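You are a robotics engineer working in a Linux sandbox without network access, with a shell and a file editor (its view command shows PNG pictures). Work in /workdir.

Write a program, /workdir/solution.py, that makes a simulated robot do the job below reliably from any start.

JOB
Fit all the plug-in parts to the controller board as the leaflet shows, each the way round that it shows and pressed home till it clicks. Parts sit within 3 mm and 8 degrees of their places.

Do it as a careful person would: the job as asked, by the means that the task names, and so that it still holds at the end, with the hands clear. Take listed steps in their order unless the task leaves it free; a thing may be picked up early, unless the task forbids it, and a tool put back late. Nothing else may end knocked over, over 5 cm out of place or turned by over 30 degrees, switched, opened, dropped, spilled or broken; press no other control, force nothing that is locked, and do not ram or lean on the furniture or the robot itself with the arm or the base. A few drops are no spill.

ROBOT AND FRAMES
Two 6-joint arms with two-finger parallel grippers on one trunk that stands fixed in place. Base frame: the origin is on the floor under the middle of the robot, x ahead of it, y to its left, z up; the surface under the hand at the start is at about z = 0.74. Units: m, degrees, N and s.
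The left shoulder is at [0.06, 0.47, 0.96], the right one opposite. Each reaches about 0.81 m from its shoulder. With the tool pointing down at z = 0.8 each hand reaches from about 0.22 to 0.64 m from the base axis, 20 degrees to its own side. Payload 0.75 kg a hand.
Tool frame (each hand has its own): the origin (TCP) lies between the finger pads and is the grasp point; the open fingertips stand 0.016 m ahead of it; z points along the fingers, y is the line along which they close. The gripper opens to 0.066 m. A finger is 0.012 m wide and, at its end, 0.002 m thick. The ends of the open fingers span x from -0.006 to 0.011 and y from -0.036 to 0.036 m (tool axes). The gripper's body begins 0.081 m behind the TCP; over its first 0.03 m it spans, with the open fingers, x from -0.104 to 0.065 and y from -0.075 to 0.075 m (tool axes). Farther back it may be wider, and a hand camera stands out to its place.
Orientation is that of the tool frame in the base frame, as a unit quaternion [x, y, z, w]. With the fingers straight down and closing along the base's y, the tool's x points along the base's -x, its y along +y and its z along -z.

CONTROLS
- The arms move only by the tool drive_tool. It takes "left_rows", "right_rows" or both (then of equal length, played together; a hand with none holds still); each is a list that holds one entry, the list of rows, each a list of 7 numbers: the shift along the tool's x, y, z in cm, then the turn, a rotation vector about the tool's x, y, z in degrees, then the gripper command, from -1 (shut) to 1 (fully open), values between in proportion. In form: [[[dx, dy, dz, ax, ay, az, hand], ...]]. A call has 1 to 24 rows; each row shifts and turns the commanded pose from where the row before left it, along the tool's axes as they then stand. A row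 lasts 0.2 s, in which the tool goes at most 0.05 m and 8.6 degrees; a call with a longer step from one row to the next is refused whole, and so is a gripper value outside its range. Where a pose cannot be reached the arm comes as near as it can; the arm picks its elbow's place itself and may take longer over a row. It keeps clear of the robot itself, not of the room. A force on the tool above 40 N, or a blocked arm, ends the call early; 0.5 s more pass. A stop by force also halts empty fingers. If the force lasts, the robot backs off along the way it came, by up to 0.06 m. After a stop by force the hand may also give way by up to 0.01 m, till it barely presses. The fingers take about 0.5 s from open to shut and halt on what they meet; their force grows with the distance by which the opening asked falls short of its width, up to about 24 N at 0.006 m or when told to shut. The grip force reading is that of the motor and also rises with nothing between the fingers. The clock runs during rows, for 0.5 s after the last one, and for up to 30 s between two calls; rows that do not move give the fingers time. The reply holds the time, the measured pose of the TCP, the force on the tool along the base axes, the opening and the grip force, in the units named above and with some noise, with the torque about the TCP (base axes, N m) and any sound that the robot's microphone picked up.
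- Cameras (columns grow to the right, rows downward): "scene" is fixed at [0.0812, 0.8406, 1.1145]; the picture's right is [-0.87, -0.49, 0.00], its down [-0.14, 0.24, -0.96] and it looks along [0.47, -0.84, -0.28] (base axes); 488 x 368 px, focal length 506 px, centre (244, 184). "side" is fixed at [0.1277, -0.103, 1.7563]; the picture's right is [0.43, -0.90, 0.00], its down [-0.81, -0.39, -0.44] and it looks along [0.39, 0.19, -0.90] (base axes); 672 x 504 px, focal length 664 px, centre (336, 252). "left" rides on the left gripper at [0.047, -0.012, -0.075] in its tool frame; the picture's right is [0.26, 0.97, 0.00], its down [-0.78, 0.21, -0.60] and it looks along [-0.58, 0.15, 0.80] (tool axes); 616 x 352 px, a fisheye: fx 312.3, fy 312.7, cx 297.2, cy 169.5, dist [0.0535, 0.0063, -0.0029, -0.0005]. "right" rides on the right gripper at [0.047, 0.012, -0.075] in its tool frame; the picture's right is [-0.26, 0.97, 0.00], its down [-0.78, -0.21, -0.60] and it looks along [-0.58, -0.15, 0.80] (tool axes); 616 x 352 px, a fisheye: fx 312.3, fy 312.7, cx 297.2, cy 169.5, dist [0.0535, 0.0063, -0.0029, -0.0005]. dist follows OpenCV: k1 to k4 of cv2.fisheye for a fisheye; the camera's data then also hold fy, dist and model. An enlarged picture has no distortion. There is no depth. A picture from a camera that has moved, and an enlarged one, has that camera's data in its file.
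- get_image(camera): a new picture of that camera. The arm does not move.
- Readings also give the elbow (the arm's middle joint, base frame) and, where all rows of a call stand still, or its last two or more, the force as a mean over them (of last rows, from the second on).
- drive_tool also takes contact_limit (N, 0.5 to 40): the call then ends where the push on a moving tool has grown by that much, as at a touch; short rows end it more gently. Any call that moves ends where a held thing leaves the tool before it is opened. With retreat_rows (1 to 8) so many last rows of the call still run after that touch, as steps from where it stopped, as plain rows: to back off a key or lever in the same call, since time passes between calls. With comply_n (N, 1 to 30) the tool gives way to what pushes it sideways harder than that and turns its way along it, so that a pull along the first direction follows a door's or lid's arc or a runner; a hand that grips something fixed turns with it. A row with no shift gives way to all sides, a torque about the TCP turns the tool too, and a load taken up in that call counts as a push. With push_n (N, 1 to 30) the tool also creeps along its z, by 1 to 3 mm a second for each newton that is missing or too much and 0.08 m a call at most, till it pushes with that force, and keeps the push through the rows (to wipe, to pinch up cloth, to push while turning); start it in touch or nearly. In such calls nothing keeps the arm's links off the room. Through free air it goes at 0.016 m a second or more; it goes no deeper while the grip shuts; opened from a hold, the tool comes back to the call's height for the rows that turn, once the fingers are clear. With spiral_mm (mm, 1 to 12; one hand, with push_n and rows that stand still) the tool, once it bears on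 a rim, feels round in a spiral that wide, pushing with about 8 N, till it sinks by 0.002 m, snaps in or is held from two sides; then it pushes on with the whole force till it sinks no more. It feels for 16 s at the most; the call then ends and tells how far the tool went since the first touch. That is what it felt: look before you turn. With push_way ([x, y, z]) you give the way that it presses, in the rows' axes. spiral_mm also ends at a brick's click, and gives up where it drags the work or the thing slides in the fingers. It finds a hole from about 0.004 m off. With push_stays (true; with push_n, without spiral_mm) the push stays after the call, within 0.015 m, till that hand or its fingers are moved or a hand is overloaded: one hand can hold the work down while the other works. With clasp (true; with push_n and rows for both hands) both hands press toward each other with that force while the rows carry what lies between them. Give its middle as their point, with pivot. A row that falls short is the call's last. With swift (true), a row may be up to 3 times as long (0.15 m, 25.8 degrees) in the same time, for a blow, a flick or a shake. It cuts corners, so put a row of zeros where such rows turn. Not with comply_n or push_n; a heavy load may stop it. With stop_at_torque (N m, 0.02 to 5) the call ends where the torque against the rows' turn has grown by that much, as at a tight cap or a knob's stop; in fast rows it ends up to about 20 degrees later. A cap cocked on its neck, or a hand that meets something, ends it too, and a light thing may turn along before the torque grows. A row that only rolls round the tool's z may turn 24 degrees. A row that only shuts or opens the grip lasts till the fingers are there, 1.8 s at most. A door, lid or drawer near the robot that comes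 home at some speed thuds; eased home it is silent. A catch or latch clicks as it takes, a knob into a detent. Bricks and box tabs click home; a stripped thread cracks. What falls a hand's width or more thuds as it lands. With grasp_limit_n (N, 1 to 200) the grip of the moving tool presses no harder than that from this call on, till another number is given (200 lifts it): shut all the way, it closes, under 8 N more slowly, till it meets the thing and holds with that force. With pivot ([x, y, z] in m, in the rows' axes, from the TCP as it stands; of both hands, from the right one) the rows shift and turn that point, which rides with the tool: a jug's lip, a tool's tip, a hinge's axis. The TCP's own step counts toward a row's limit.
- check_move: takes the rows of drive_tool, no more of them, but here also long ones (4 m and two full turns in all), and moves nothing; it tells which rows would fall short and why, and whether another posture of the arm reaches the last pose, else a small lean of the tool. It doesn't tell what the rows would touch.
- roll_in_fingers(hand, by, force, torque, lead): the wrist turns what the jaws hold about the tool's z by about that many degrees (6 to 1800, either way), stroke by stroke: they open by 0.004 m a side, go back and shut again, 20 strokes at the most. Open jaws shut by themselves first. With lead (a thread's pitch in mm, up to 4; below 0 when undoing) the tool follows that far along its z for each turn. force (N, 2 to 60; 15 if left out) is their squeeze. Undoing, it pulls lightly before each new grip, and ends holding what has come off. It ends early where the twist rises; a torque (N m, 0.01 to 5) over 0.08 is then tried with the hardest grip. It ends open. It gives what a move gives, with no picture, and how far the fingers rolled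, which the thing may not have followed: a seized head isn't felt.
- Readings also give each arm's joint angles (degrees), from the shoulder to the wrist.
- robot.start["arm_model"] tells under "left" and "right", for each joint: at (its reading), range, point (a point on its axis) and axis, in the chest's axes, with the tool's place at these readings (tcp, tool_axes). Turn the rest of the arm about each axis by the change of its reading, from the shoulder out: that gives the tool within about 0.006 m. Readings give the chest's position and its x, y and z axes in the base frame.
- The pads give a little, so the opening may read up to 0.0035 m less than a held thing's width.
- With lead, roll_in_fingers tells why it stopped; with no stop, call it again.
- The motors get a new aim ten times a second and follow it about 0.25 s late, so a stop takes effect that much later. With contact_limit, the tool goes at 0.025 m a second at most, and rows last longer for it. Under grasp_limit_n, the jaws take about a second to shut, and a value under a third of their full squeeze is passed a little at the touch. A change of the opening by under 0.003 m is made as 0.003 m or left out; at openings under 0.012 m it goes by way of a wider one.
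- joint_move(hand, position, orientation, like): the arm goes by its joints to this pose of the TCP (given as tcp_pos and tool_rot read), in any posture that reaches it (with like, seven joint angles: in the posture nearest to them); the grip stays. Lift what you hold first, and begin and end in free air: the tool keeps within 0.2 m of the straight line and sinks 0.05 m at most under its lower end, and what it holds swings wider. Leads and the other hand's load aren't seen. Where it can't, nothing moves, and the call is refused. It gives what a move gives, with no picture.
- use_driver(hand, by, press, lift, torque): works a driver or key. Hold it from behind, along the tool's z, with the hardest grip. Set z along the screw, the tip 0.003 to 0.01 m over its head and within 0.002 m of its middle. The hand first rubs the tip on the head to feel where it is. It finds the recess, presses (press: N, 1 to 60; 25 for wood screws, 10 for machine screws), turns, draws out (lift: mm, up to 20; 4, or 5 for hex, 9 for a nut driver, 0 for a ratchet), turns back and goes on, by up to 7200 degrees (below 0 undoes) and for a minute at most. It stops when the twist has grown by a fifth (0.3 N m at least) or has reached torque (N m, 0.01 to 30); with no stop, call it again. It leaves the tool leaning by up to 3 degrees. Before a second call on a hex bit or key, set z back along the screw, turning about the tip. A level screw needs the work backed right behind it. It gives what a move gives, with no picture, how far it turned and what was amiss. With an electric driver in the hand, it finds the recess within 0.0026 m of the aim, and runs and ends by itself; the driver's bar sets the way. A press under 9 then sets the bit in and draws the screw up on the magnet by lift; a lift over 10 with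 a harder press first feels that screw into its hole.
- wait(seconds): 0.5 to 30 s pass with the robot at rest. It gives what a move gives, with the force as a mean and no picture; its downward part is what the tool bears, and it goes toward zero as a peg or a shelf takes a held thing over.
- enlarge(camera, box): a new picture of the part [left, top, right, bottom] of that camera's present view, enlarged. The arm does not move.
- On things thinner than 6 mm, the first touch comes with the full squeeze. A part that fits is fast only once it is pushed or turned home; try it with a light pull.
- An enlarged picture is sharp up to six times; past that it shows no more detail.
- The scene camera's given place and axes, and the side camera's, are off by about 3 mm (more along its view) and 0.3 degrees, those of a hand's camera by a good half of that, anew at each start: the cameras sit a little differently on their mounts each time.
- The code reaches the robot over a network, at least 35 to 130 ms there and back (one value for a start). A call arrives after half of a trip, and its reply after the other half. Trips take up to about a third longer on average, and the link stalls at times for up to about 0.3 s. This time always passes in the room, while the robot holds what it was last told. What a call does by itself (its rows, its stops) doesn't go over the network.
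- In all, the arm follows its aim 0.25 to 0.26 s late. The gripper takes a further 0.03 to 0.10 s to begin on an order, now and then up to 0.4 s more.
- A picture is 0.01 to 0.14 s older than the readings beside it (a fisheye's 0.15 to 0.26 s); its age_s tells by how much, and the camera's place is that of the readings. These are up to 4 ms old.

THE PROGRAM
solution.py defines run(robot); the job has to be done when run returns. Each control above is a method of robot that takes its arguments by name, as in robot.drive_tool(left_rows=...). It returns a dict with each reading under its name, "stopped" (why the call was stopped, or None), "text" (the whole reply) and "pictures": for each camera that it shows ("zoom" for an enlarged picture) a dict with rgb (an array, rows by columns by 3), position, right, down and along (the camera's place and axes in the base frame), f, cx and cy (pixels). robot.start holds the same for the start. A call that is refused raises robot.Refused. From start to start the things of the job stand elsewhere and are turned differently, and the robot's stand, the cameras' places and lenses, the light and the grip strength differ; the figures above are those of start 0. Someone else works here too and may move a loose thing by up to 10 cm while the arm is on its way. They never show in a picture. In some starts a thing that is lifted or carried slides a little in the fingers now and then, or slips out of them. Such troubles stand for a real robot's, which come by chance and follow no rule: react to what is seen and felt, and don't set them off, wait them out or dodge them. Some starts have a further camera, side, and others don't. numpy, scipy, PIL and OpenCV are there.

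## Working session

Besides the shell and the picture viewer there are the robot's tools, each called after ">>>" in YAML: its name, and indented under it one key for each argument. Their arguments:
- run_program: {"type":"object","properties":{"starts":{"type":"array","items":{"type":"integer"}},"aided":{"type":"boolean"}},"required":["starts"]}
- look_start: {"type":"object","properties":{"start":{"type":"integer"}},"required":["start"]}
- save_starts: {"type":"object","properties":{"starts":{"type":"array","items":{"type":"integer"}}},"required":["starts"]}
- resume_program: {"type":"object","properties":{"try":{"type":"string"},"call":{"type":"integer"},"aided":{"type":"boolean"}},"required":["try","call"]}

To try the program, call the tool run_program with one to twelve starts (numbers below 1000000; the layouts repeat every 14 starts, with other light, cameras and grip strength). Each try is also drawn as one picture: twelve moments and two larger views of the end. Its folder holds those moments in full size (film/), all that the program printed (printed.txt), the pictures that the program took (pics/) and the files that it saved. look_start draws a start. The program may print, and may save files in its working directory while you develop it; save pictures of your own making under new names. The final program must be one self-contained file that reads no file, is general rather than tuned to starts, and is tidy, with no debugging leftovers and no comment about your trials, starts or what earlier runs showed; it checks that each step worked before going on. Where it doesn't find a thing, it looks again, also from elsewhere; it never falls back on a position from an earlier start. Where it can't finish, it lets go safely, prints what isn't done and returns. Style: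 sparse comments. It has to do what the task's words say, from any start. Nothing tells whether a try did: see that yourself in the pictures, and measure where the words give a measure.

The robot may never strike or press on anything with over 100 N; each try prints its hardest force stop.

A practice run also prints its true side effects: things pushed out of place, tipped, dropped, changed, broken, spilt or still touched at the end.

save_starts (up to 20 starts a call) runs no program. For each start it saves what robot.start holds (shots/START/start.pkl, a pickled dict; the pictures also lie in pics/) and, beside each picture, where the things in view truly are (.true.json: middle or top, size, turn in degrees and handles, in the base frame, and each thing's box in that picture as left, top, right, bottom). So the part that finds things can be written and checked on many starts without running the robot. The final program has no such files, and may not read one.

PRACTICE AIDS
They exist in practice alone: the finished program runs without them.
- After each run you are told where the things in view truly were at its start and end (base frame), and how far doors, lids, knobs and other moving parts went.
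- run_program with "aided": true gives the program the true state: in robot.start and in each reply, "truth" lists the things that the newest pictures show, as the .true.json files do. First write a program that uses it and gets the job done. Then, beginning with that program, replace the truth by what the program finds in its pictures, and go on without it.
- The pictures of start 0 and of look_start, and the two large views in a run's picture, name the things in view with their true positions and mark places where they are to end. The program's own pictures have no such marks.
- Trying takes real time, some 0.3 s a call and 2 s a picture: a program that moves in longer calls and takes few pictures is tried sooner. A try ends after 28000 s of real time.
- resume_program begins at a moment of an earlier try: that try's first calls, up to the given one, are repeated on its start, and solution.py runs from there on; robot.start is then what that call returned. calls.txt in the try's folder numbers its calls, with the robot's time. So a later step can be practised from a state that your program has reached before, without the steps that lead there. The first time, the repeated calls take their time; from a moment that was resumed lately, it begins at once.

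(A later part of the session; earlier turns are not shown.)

View /workdir/tmp/a.png

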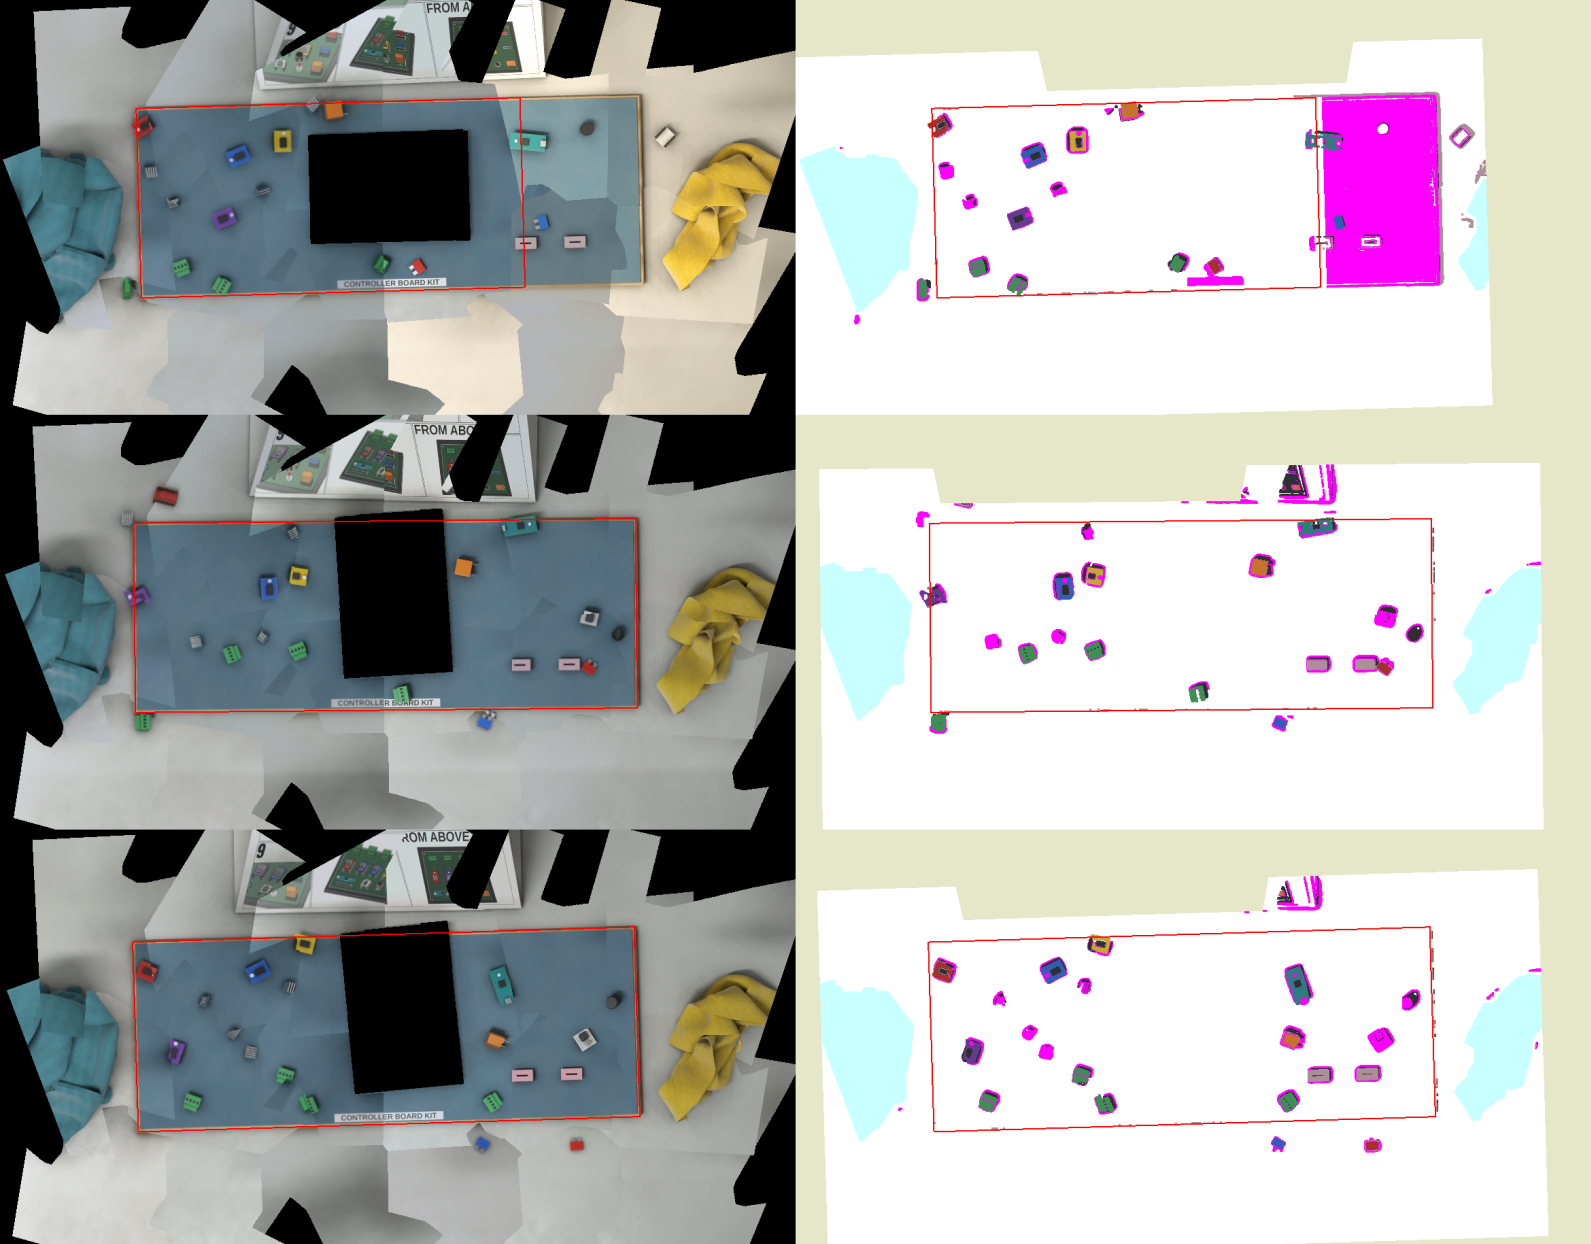

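```bash
cd /workdir; nproc; free -g; wc -l src/*.py; cat src/base.py src/vision.py
```

```text
2
               total        used        free      shared  buff/cache   available
Mem:               3           0           3           0           0           3
Swap:              0           0           0
   308 src/arm.py
   170 src/base.py
    75 src/hand.py
   445 src/job.py
   103 src/models.py
   293 src/plan.py
   192 src/search.py
   174 src/table.py
   290 src/vision.py
   282 src/work.py
  2332 total
import time
from functools import cache, cached_property, lru_cache, partial
from itertools import pairwise

import cv2
import numpy as np
from scipy.spatial import KDTree
from scipy.spatial.transform import Rotation

RAD = np.pi / 180
X, Y, Z = np.eye(3)


def unit(v):
    v = np.asarray(v, float)
    return v / np.linalg.norm(v)


def cross(a, b):
    return np.stack([a[..., 1] * b[..., 2] - a[..., 2] * b[..., 1], a[..., 2] * b[..., 0] - a[..., 0] * b[..., 2],
                     a[..., 0] * b[..., 1] - a[..., 1] * b[..., 0]], -1)


def dot(a, b):
    return np.einsum('...i,...i->...', a, b)


def units(a):
    return a / (np.sqrt(dot(a, a))[..., None] + 1e-12)


def rot(v):
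    return cv2.Rodrigues(np.asarray(v, float))[0]


def rotvec(R):
    return Rotation.from_matrix(R[:3, :3]).as_rotvec()


def frame(R=None, p=None):
    R, p = np.eye(3) if R is None else R, np.zeros(3) if p is None else np.asarray(p)
    T = np.zeros(np.broadcast_shapes(R.shape[:-2], p.shape[:-1]) + (4, 4))
    T[..., :3, :3], T[..., :3, 3], T[..., 3, 3] = R, p, 1
    return T


def inv(T):
    R = np.swapaxes(T[..., :3, :3], -1, -2)
    return frame(R, -dot(R, T[..., None, :3, 3]))


def apply(T, pts):
    """Points through a pose; a stack of poses gives a stack of results."""
    pts = np.asarray(pts, float)
    return pts @ np.swapaxes(T[..., :3, :3], -1, -2) + (T[..., None, :3, 3] if pts.ndim > 1 else T[..., :3, 3])


def shifted(T, d):
    return frame(None, d) @ T


def about(k, a):
    """Turns about the axis k, for one angle or an array of them."""
    R = np.zeros(np.shape(a) + (3, 3))
    i, j = (k + 1) % 3, (k + 2) % 3
    R[..., k, k], R[..., i, i], R[..., j, j], R[..., j, i], R[..., i, j] = 1, np.cos(a), np.cos(a), np.sin(a), -np.sin(a)
    return R


rx, ry, rz = (partial(about, k) for k in range(3))


def ramp(x):
    return np.clip(x, 0, 1)


def combinations(*values):
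    return [g.ravel() for g in np.meshgrid(*values, indexing='ij')]


def wrap(a):
    return (a + np.pi) % (2 * np.pi) - np.pi


def blend(A, B, t):
    R = A[:3, :3] @ rot(t * rotvec(A[:3, :3].T @ B[:3, :3]))
    return frame(R, A[:3, 3] + t * (B[:3, 3] - A[:3, 3]))


def twist(x, pivot):
    turn = rot(x[3:])
    return frame(turn, pivot + x[:3] - turn @ pivot)


def gap(A, B):
    return np.linalg.norm(A[:3, 3] - B[:3, 3]), np.linalg.norm(rotvec(A[:3, :3].T @ B[:3, :3]))


class Chain:
    """Kinematics of one arm; q is waist, shoulder, elbow, forearm roll, wrist pitch, wrist roll."""
    USED = [0, 1, 3, 4, 5, 6]
    TOOL = ry(np.pi / 2)

    def __init__(self, model, chest):
        pts, axes = np.array(model['point']), np.array(model['axis'])
        mirror = np.sign(axes[0][2])
        self.signs = np.array([mirror, 1, 1, mirror, 1, mirror])
        self.limits = np.array(model['range'])[self.USED] * RAD
        self.shoulder = pts[1] + chest
        self.stand, self.offset = np.eye(4), np.zeros(6)
        upper = pts[3] - pts[1]
        self.l1 = np.linalg.norm(upper)
        self.l2 = np.linalg.norm(pts[5] - pts[3])
        self.l3 = np.linalg.norm(np.array(model['tcp']) - pts[5])
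        self.bend = np.arccos(upper[2] / self.l1) - model['at'][1] * RAD

    def links(self, q):
        a = np.moveaxis(q * self.signs, -1, 0)
        R1 = rz(a[0])
        elbow = self.shoulder + self.l1 * (R1 @ ry(a[1] + self.bend))[..., 2]
        R3 = R1 @ ry(a[1] + a[2] - np.pi / 2)
        wrist = elbow + self.l2 * R3[..., 0]
        R = R3 @ rx(a[3]) @ ry(a[4]) @ rx(a[5]) @ self.TOOL
        return apply(self.stand, elbow), apply(self.stand, wrist), self.stand @ frame(R, wrist + self.l3 * R[..., 2])

    def fk(self, q):
        return self.links(q)[2]

    def solve(self, T):
        """Postures for one tool pose or a stack of them, and the strain of each (inf: out of reach)."""
        T = inv(self.stand) @ T
        w = T[..., :3, 3] - self.l3 * T[..., :3, 2] - self.shoulder
        span = np.linalg.norm(w, axis=-1)
        d = np.clip(span, 0.1, self.l1 + self.l2 - 1e-5)
        waist = np.arctan2(w[..., 1], w[..., 0])
        drop = np.arctan2(np.hypot(w[..., 0], w[..., 1]), w[..., 2])
        upper = drop - np.arccos((self.l1 ** 2 + d * d - self.l2 ** 2) / (2 * self.l1 * d))
        fore = drop + np.arccos((self.l2 ** 2 + d * d - self.l1 ** 2) / (2 * self.l2 * d))
        M = np.swapaxes(rz(waist) @ ry(fore - np.pi / 2), -1, -2) @ T[..., :3, :3] @ self.TOOL.T
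        q = np.stack([waist, upper - self.bend, fore - upper + self.bend, np.arctan2(M[..., 1, 0], -M[..., 2, 0]),
                      np.arccos(np.clip(M[..., 0, 0], -1, 1)), np.arctan2(M[..., 0, 1], M[..., 0, 2])], -1) * self.signs
        slack = np.minimum(q - self.offset - self.limits[:, 0], self.limits[:, 1] - q + self.offset) / RAD
        others = np.delete(slack, 1, -1).min(-1)
        stretch = 1 - (self.l1 + self.l2 - span) / 0.055
        strain = 2 * ramp(stretch) ** 3 + 3 * ramp(1 - slack[..., 1] / 9) ** 2 + 2 * ramp(1 - others / 16) ** 2 + \
            3 * ramp(1 - q[..., 4] / (32 * RAD)) ** 2
        ok = (stretch < 0.955) & (span > 0.2) & (others > 5) & (slack[..., 1] > 0) & (q[..., 4] > 9 * RAD)
        return q, np.where(ok, strain, np.inf)

    def ik(self, T):
        return self.solve(T)[0]

    def axes(self, q):
        """Each joint's axis, and a point on it."""
        a = q * self.signs
        elbow, wrist, T = self.links(q)
        R1 = rz(a[0])
        R4 = R1 @ ry(a[1] + a[2] - np.pi / 2) @ rx(a[3])
        axes = np.array([Z, R1[:, 1], R1[:, 1], R4[:, 0], R4[:, 1], T[:3, 2]]) * self.signs[:, None]
        return axes, np.array([self.shoulder, self.shoulder, elbow, wrist, wrist, wrist]), T

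    def jacobian(self, q):
        axes, points, T = self.axes(q)
        return np.vstack([cross(axes, T[:3, 3] - points).T, axes.T])

    def load(self, q):
        """Rough torque of the arm's own weight on each joint."""
        axes, p, T = self.axes(q)
        masses = ((0.8, 0.3 * p[1] + 0.7 * p[2], 2), (0.75, 0.45 * p[2] + 0.55 * p[3], 3), (0.95, apply(T, [-0.01, 0, -0.115]), 6))
        return sum(m * -9.81 * cross(axes, c - p)[:, 2] * (np.arange(6) < n) for m, c, n in masses)


# ---------------------------------------------------------------- solids and pictures

# colour, how far the hue may stray, how far the brightness may stray
PAINTS = {
    'black': ((46, 47, 48), 0.14, 0.45), 'white': ((195, 196, 192), 0.10, 0.45), 'grey': ((120, 120, 125), 0.12, 0.5),
    'metal': ((150, 153, 156), 0.17, 1.0), 'gold': ((115, 97, 48), 0.33, 0.8), 'red': ((165, 48, 45), 0.28, 0.55),
    'purple': ((97, 61, 139), 0.19, 0.6), 'blue': ((49, 94, 180), 0.2, 0.6), 'yellow': ((197, 168, 49), 0.2, 0.6),
    'teal': ((46, 124, 127), 0.17, 0.55), 'orange': ((200, 114, 49), 0.22, 0.55), 'green': ((63, 142, 85), 0.17, 0.55),
    'pcb': ((48, 90, 60), 0.20, 0.5), 'pink': ((172, 142, 152), 0.10, 0.5), 'slate': ((62, 62, 66), 0.14, 0.5),
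    'hole': ((14, 14, 15), 0.2, 0.4), 'mat': ((85, 111, 127), 0.07, 0.42), 'table': ((180, 181, 180), 0.06, 0.38),
    'wood': ((165, 135, 92), 0.10, 0.45),
}
PAINT_NAMES = list(PAINTS)
METAL = PAINT_NAMES.index('metal')


def tint(rgb):
    """Two hue values and a log brightness for each colour."""
    rgb = np.asarray(rgb, np.float32)
    r, g, b = rgb[..., 0], rgb[..., 1], rgb[..., 2]
    m = (r + g + b) / 3 + 22
    return np.stack([(r - g) * 0.707 / m, (r + g - 2 * b) * 0.408 / m, np.log(m)], -1)


PAINT_TINT = tint([p[0] for p in PAINTS.values()])
PAINT_SPREAD = np.array([(p[1], p[1], p[2]) for p in PAINTS.values()], np.float32)


def likeness(tints, paint):
    d = (tints - PAINT_TINT[paint]) / PAINT_SPREAD[paint]
    return np.exp(-0.5 * (d[..., 0] ** 2 + d[..., 1] ** 2 + d[..., 2] ** 2))


def exposure(rgb):
    """Gains that bring the mat, or else the board or the table, to its known colour."""
    some = rgb[::6, ::6].reshape(-1, 3)
    tints = tint(some)
    for name, share, darkest in (('mat', 0.05, 60), ('pcb', 0.08, 45), ('table', 0.15, 120)):
        like = (np.linalg.norm(tints[:, :2] - PAINT_TINT[PAINT_NAMES.index(name), :2], axis=1) < 0.08) & (some[:, 1] > darkest)
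        if like.mean() > share:
            return np.float32(PAINTS[name][0] / np.median(some[like], 0))
    return np.ones(3, np.float32)


def box(x, y, z0, sx, sy, z1, paint, bevel=0.0, weight=1.0):
    return (x - sx / 2, y - sy / 2, z0), (x + sx / 2, y + sy / 2, z1), paint, False, bevel, weight


def disc(x, y, z0, size, z1, paint, bevel=0.0, weight=1.0):
    return (x - size / 2, y - size / 2, z0), (x + size / 2, y + size / 2, z1), paint, True, bevel, weight


class Solid:
    """A rigid thing of upright boxes and cylinders, given in mm."""

    def __init__(self, solids):
        self.lo = np.array([s[0] for s in solids]) / 1000
        self.hi = np.array([s[1] for s in solids]) / 1000
        self.round = np.array([s[3] for s in solids])
        self.middle = (self.lo.min(0) + self.hi.max(0)) / 2
        self.size = self.hi.max(0) - self.lo.min(0)

    def corners(self, i):
        lo, hi = self.lo[i], self.hi[i]
        if not self.round[i]:
            return np.stack(combinations(*zip(lo, hi)), 1)
        a, z = combinations(np.arange(12) * 30 * RAD, (lo[2], hi[2]))
        return np.stack([np.cos(a), np.sin(a), 0 * a], 1) * (hi - lo) / 2 + (hi + lo) / 2 * (X + Y) + np.outer(z, Z)

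    def hits(self, eye, rays):
        """For each ray and solid, where the ray enters (in ray lengths); inf for a miss."""
        rays = np.where(np.abs(rays) < 1e-9, 1e-9, rays).astype(np.float32)
        near, far = [], []
        for k in range(3):
            a = np.outer(1 / rays[:, k], (self.lo[:, k] - eye[k]).astype(np.float32))
            b = np.outer(1 / rays[:, k], (self.hi[:, k] - eye[k]).astype(np.float32))
            near.append(np.minimum(a, b))
            far.append(np.maximum(a, b))
        if self.round.any():
            c = ((self.lo + self.hi) / 2 - eye)[self.round, :2]
            radius = (self.hi - self.lo)[self.round, 0] / 2
            aa = dot(rays[:, :2], rays[:, :2])[:, None]
            t = rays[:, :2] @ c.T / aa
            left = t * t - (dot(c, c) - radius ** 2) / aa
            near[0][:, self.round] = np.where(left > 0, t - np.sqrt(np.abs(left)), np.inf)
            far[0][:, self.round] = t + np.sqrt(np.abs(left))
        enter = np.maximum(np.maximum(near[0], near[1]), near[2])
        return np.where((enter <= np.minimum(np.minimum(far[0], far[1]), far[2])) & (enter > 0), enter, np.inf)

    def hides(self, eye, pts):
        return self.hits(eye, pts - eye).min(1) < 1


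class Shape(Solid):
    """A solid with its paints and edges."""

    def __init__(self, solids):
        super().__init__(solids)
        self.paint = np.array([PAINT_NAMES.index(s[2]) for s in solids])
        self.trust = np.array([s[5] for s in solids])
        edges = [e + (i,) for i, s in enumerate(solids) for e in self.edges_of(i, s[4] / 1000)]
        self.e0, self.e1, self.na, self.nb, self.bevel, self.kind, self.solid = map(np.array, zip(*edges))
        self.length = np.linalg.norm(self.e1 - self.e0, axis=1)
        self.hull = np.concatenate([self.corners(i) for i in range(len(solids))])
        self.centre = np.average((self.lo + self.hi) / 2, 0, np.prod(self.hi - self.lo, 1))
        self.bulk = self.hi[0] - self.lo[0] if np.ptp(self.hi[0] - self.lo[0]) < 0.015 and self.hi[0, 2] - self.lo[0, 2] > 0.01 else self.size

    def edges_of(self, i, r):
        """Ends, the normals of both faces, the rounding and the kind (0 corner, 1 print, 2 flank of a cylinder)."""
        lo, hi = self.lo[i], self.hi[i]
        mid, half = (lo + hi) / 2, (hi - lo) / 2 - r
        flat = (hi - lo) < 1e-4
        kind = int(flat.any())
        if self.round[i]:
            ring = [np.array([np.cos(a), np.sin(a), 0]) for a in np.linspace(0, 2 * np.pi, 21)]
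            for s in (np.sign(mid[2]),) if kind else (1, -1):
                c = mid + s * half[2] * Z
                for a, b in zip(ring, ring[1:]):
                    yield c + a * half[0] * 1.008, c + b * half[0] * 1.008, s * Z, unit(a + b), r, kind
                if not kind:
                    yield c, 2 * mid - c, X, -X, half[0] + r, 2
            return
        for k in np.flatnonzero(~flat):
            a, b = sorted(np.delete(np.arange(3), k), key=lambda j: not flat[j])
            for sa in (np.sign(mid[a]) or 1,) if kind else (1, -1):
                for sb in (1, -1):
                    na, nb, run = sa * np.eye(3)[a], sb * np.eye(3)[b], half * np.eye(3)[k]
                    c = mid + half * (na + nb)
                    yield c - run, c + run, na, nb, r, kind

    def edge_points(self, eye, e, t):
        """The seen point at the fraction t of each edge e, the way out of the solid there, and the faces on both sides."""
        run = self.e1[e] - self.e0[e]
        core = self.e0[e] + t[:, None] * run
        fa, fb = dot(self.na[e], eye - core), dot(self.nb[e], eye - core)
        kind = self.kind[e]
        crease = (fa > 0) & (fb > 0) & (kind == 0)
        out = units(cross(run, core - eye))
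        hint = np.where((kind == 1)[:, None], self.nb[e], self.na[e] + self.nb[e])
        out *= np.where(dot(out, hint) < 0, -1, 1)[:, None]
        pts = core + self.bevel[e][:, None] * np.where(crease[:, None], units(hint), out)
        faces = np.stack([self.na[e], self.nb[e]], 1) * np.stack([fa > 0, fb > 0], 1)[..., None] * (kind == 0)[:, None, None]
        swap = np.where(crease, dot(self.nb[e], out) < dot(self.na[e], out), fb > 0)
        faces[swap] = faces[swap, ::-1]
        return pts, out, crease, faces, np.where(kind == 1, fa > 0, (fa > 0) | (fb > 0) | (kind == 2))

    def outline(self, eye, spacing, up=0 * Z, keep=None):
        """Points on the edges seen from eye, with the paints inside and outside (-1: unknown). Metal gleams where it faces up."""
        n = np.maximum(self.length / spacing, 0)
        count = np.floor(np.cumsum(n) + 0.5).astype(int)
        count = np.diff(count, prepend=0)
        e = np.repeat(np.arange(len(n)), count)
        t = (np.arange(len(e)) - np.repeat(np.cumsum(count) - count, count) + 0.5) / count[e]
        pts, out, crease, faces, ok = self.edge_points(eye, e, t)
        if keep is not None:
            ok &= keep(pts)
        e, pts, out, crease, faces = e[ok], pts[ok], out[ok], crease[ok], faces[ok]
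        depth = self.hits(eye, pts + 6e-5 * out - eye)
        depth[np.arange(len(e)), self.solid[e]] = np.inf
        first = depth.argmin(1)
        reach = depth[np.arange(len(e)), first]
        ok = reach > 1 - 3e-4 / np.linalg.norm(pts - eye, axis=1)
        inner = self.paint[self.solid[e]]
        outer = np.where(crease, inner, np.where(np.isfinite(reach), self.paint[first], -1))
        lit = faces @ up > 0.6
        gleam = (inner == METAL) * (1 * lit[:, 0] - lit[:, 1])
        weight = self.trust[self.solid[e]] * np.where(gleam, 1.0, np.where((inner == outer) | (inner == METAL) & up.any(), 0.35, 1.0))
        found = dict(e=e, pts=pts, out=out, inner=inner, outer=outer, weight=weight, gleam=gleam)
        return {k: v[ok] for k, v in found.items()}


class View:
    """A pinhole picture with its camera's pose."""

    def __init__(self, rgb, f, cx, cy, pose):
        self.rgb, self.f, self.centre, self.pose = rgb * exposure(rgb), f, np.array([cx, cy]), pose
        self.levels = [self.rgb]
        self.seen, self.sky = None, 0

    @property
    def eye(self):
        return self.pose[:3, 3]

    def level(self, k):
        while len(self.levels) <= k:
            self.levels.append(cv2.pyrDown(self.levels[-1]))
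        return self.levels[k]

    def pixels(self, cam_pts):
        return self.centre + self.f * cam_pts[..., :2] / np.maximum(cam_pts[..., 2:], 1e-3)

    def project(self, pts):
        return self.pixels(apply(inv(self.pose), pts))

    def rays(self, uv):
        d = (np.asarray(uv, float) - self.centre) / self.f
        return np.concatenate([d, np.ones(d.shape[:-1] + (1,))], -1) @ self.pose[:3, :3].T

    def ground(self, uv, z):
        d = self.rays(uv)
        return self.eye + d * ((z - self.eye[2]) / d[..., 2])[..., None]

    def inside(self, uv, border=4):
        h, w = self.rgb.shape[:2]
        ok = (uv[..., 0] > border) & (uv[..., 1] > border) & (uv[..., 0] < w - border) & (uv[..., 1] < h - border)
        if self.seen is not None:
            ok &= self.seen[np.clip(uv[..., 1], 0, h - 1).astype(int), np.clip(uv[..., 0], 0, w - 1).astype(int)] > 0
        return ok

    def sample(self, uv, level=0):
        uv = (uv / 2 ** level).astype(np.float32)
        return cv2.remap(self.level(level), uv[..., 0], uv[..., 1], cv2.INTER_LINEAR, borderMode=cv2.BORDER_REPLICATE)


REACH = 9


def in_sight(eye, pts, others):
    ok = np.ones(len(pts), bool)
    for other, U in others:
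        ok &= ~other.hides(apply(inv(U), eye), apply(inv(U), pts))
    return ok


def edge_evidence(view, shape, T, level, others, count):
    """How well the picture shows each edge point of the shape, at each offset (pixels) across the edge."""
    C = inv(view.pose) @ T
    eye = inv(C)[:3, 3]
    span = np.linalg.norm(eye - shape.middle)
    spacing = max(np.sum(np.sort(shape.size)[1:]) * 5 / count, 3 * span / view.f) if shape.size.max() < 0.1 else \
        max(5e-4, span * 3200 / view.f / count)
    o = shape.outline(eye, spacing, view.sky * T[2, :3], lambda p: view.inside(view.pixels(apply(C, p))))
    ok = in_sight(view.eye, apply(T, o['pts'] + 4e-4 * o['out']), others)
    if ok.sum() < 12:
        return None
    o = {k: v[ok] for k, v in o.items()}
    cam = apply(C, o['pts'])
    uv = view.pixels(cam)
    run = view.pixels(cam + 1e-4 * units(shape.e1 - shape.e0)[o['e']] @ C[:3, :3].T) - uv
    weight = o['weight'] * np.clip(np.linalg.norm(run, axis=1) * cam[:, 2] / view.f / 1e-4 * 1.2, 0, 1)
    run = units(run)
    normal = np.stack([run[:, 1], -run[:, 0]], 1)
    normal *= np.sign(dot(normal, view.pixels(cam + 1e-4 * o['out'] @ C[:3, :3].T) - uv))[:, None]
    step = 2 ** level
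    line = uv[:, None] + normal[:, None] * (step * np.arange(-REACH - 2, REACH + 3))[None, :, None]
    along = max(step, 2) * run[:, None]
    rgb = (view.sample(line, level) + view.sample(line + along, level) + view.sample(line - along, level)) / 3
    jump = np.linalg.norm(rgb[:, 3:-1] - rgb[:, 1:-3], axis=2) / (rgb[:, 2:-2].mean(2) + 50)
    tints = tint(rgb)
    inner, outer = o['inner'][:, None], o['outer'][:, None]
    fits = 0.08 + likeness(tints[:, :-4], inner)
    beyond = np.where(outer < 0, 1.15 - likeness(tints[:, 4:], inner) * (inner != METAL) * 0.8, 0.15 + likeness(tints[:, 4:], np.maximum(outer, 0)))
    a, b, c = jump[:, :-2], jump[:, 1:-1], jump[:, 2:]
    peak = (b >= a) & (b > c)
    offset = step * (np.arange(-REACH + 1, REACH) + np.where(peak, 0.5 * (a - c) / np.minimum(a - 2 * b + c, -1e-6), 0))
    contrary = o['gleam'][:, None] * (tints[:, 4:-2, 2] - tints[:, 2:-4, 2]) > 0
    strength = peak * b * b / (b * b + 0.12 ** 2) * np.sqrt(fits * beyond)[:, 1:-1] * np.where(contrary, 0.3, 1)
    grad = (np.concatenate([normal, -dot(normal, cam[:, :2] / cam[:, 2:])[:, None]], 1) * view.f / cam[:, 2:]) @ view.pose[:3, :3].T
    J = np.concatenate([grad, cross(apply(T, o['pts']) - apply(T, shape.middle), grad)], 1)
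    return J, offset, strength, weight, weight * spacing * 1000


def fit_pose(views, shape, T, spread, levels, others=(), count=260):
    """Refine the pose T, whose likely error (shift, turn; base axes) the columns of spread span.

    Gives the pose, how well its edges show, their length in the pictures (mm) and the covariance."""
    prior, stiff = T, np.linalg.inv(spread @ spread.T)
    for level in levels:
        found = [e for view in views if (e := edge_evidence(view, shape, T, level, others, count))]
        if not found:
            return T, 0.0, 0.0, spread @ spread.T
        J, offset, strength, weight, length = map(np.concatenate, zip(*found))
        step, pivot = 2 ** level, apply(T, shape.middle)
        off = np.concatenate([pivot - apply(prior, shape.middle), rotvec(T[:3, :3] @ prior[:3, :3].T)])
        d = np.zeros(6)
        for width in (4.0, 3.0, 2.0, 1.4, 1.0, 0.8) if level else (3.0, 2.0, 1.3, 0.9, 0.7, 0.7):
            vote = strength ** 2 * np.exp(-0.5 * ((offset - (J @ d)[:, None]) / (width * step)) ** 2)
            total = vote.sum(1)
            w = weight * total / (total + 0.08) / (2.0 * step * max(width, 1)) ** 2
            H = (J.T * w) @ J + stiff
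            d = np.linalg.solve(H, (J.T * w) @ ((vote * offset).sum(1) / (total + 1e-9)) - stiff @ off)
        T = twist(d, pivot) @ T
    shown = (strength * np.exp(-0.5 * ((offset - (J @ d)[:, None]) / (1.1 * max(step, 1.5))) ** 2)).max(1)
    return T, np.average(shown, weights=length), length.sum(), np.linalg.inv(H)


def loose(shift, turn):
    return np.diag(np.concatenate([np.ones(3) * shift, np.ones(3) * turn * RAD]))
```

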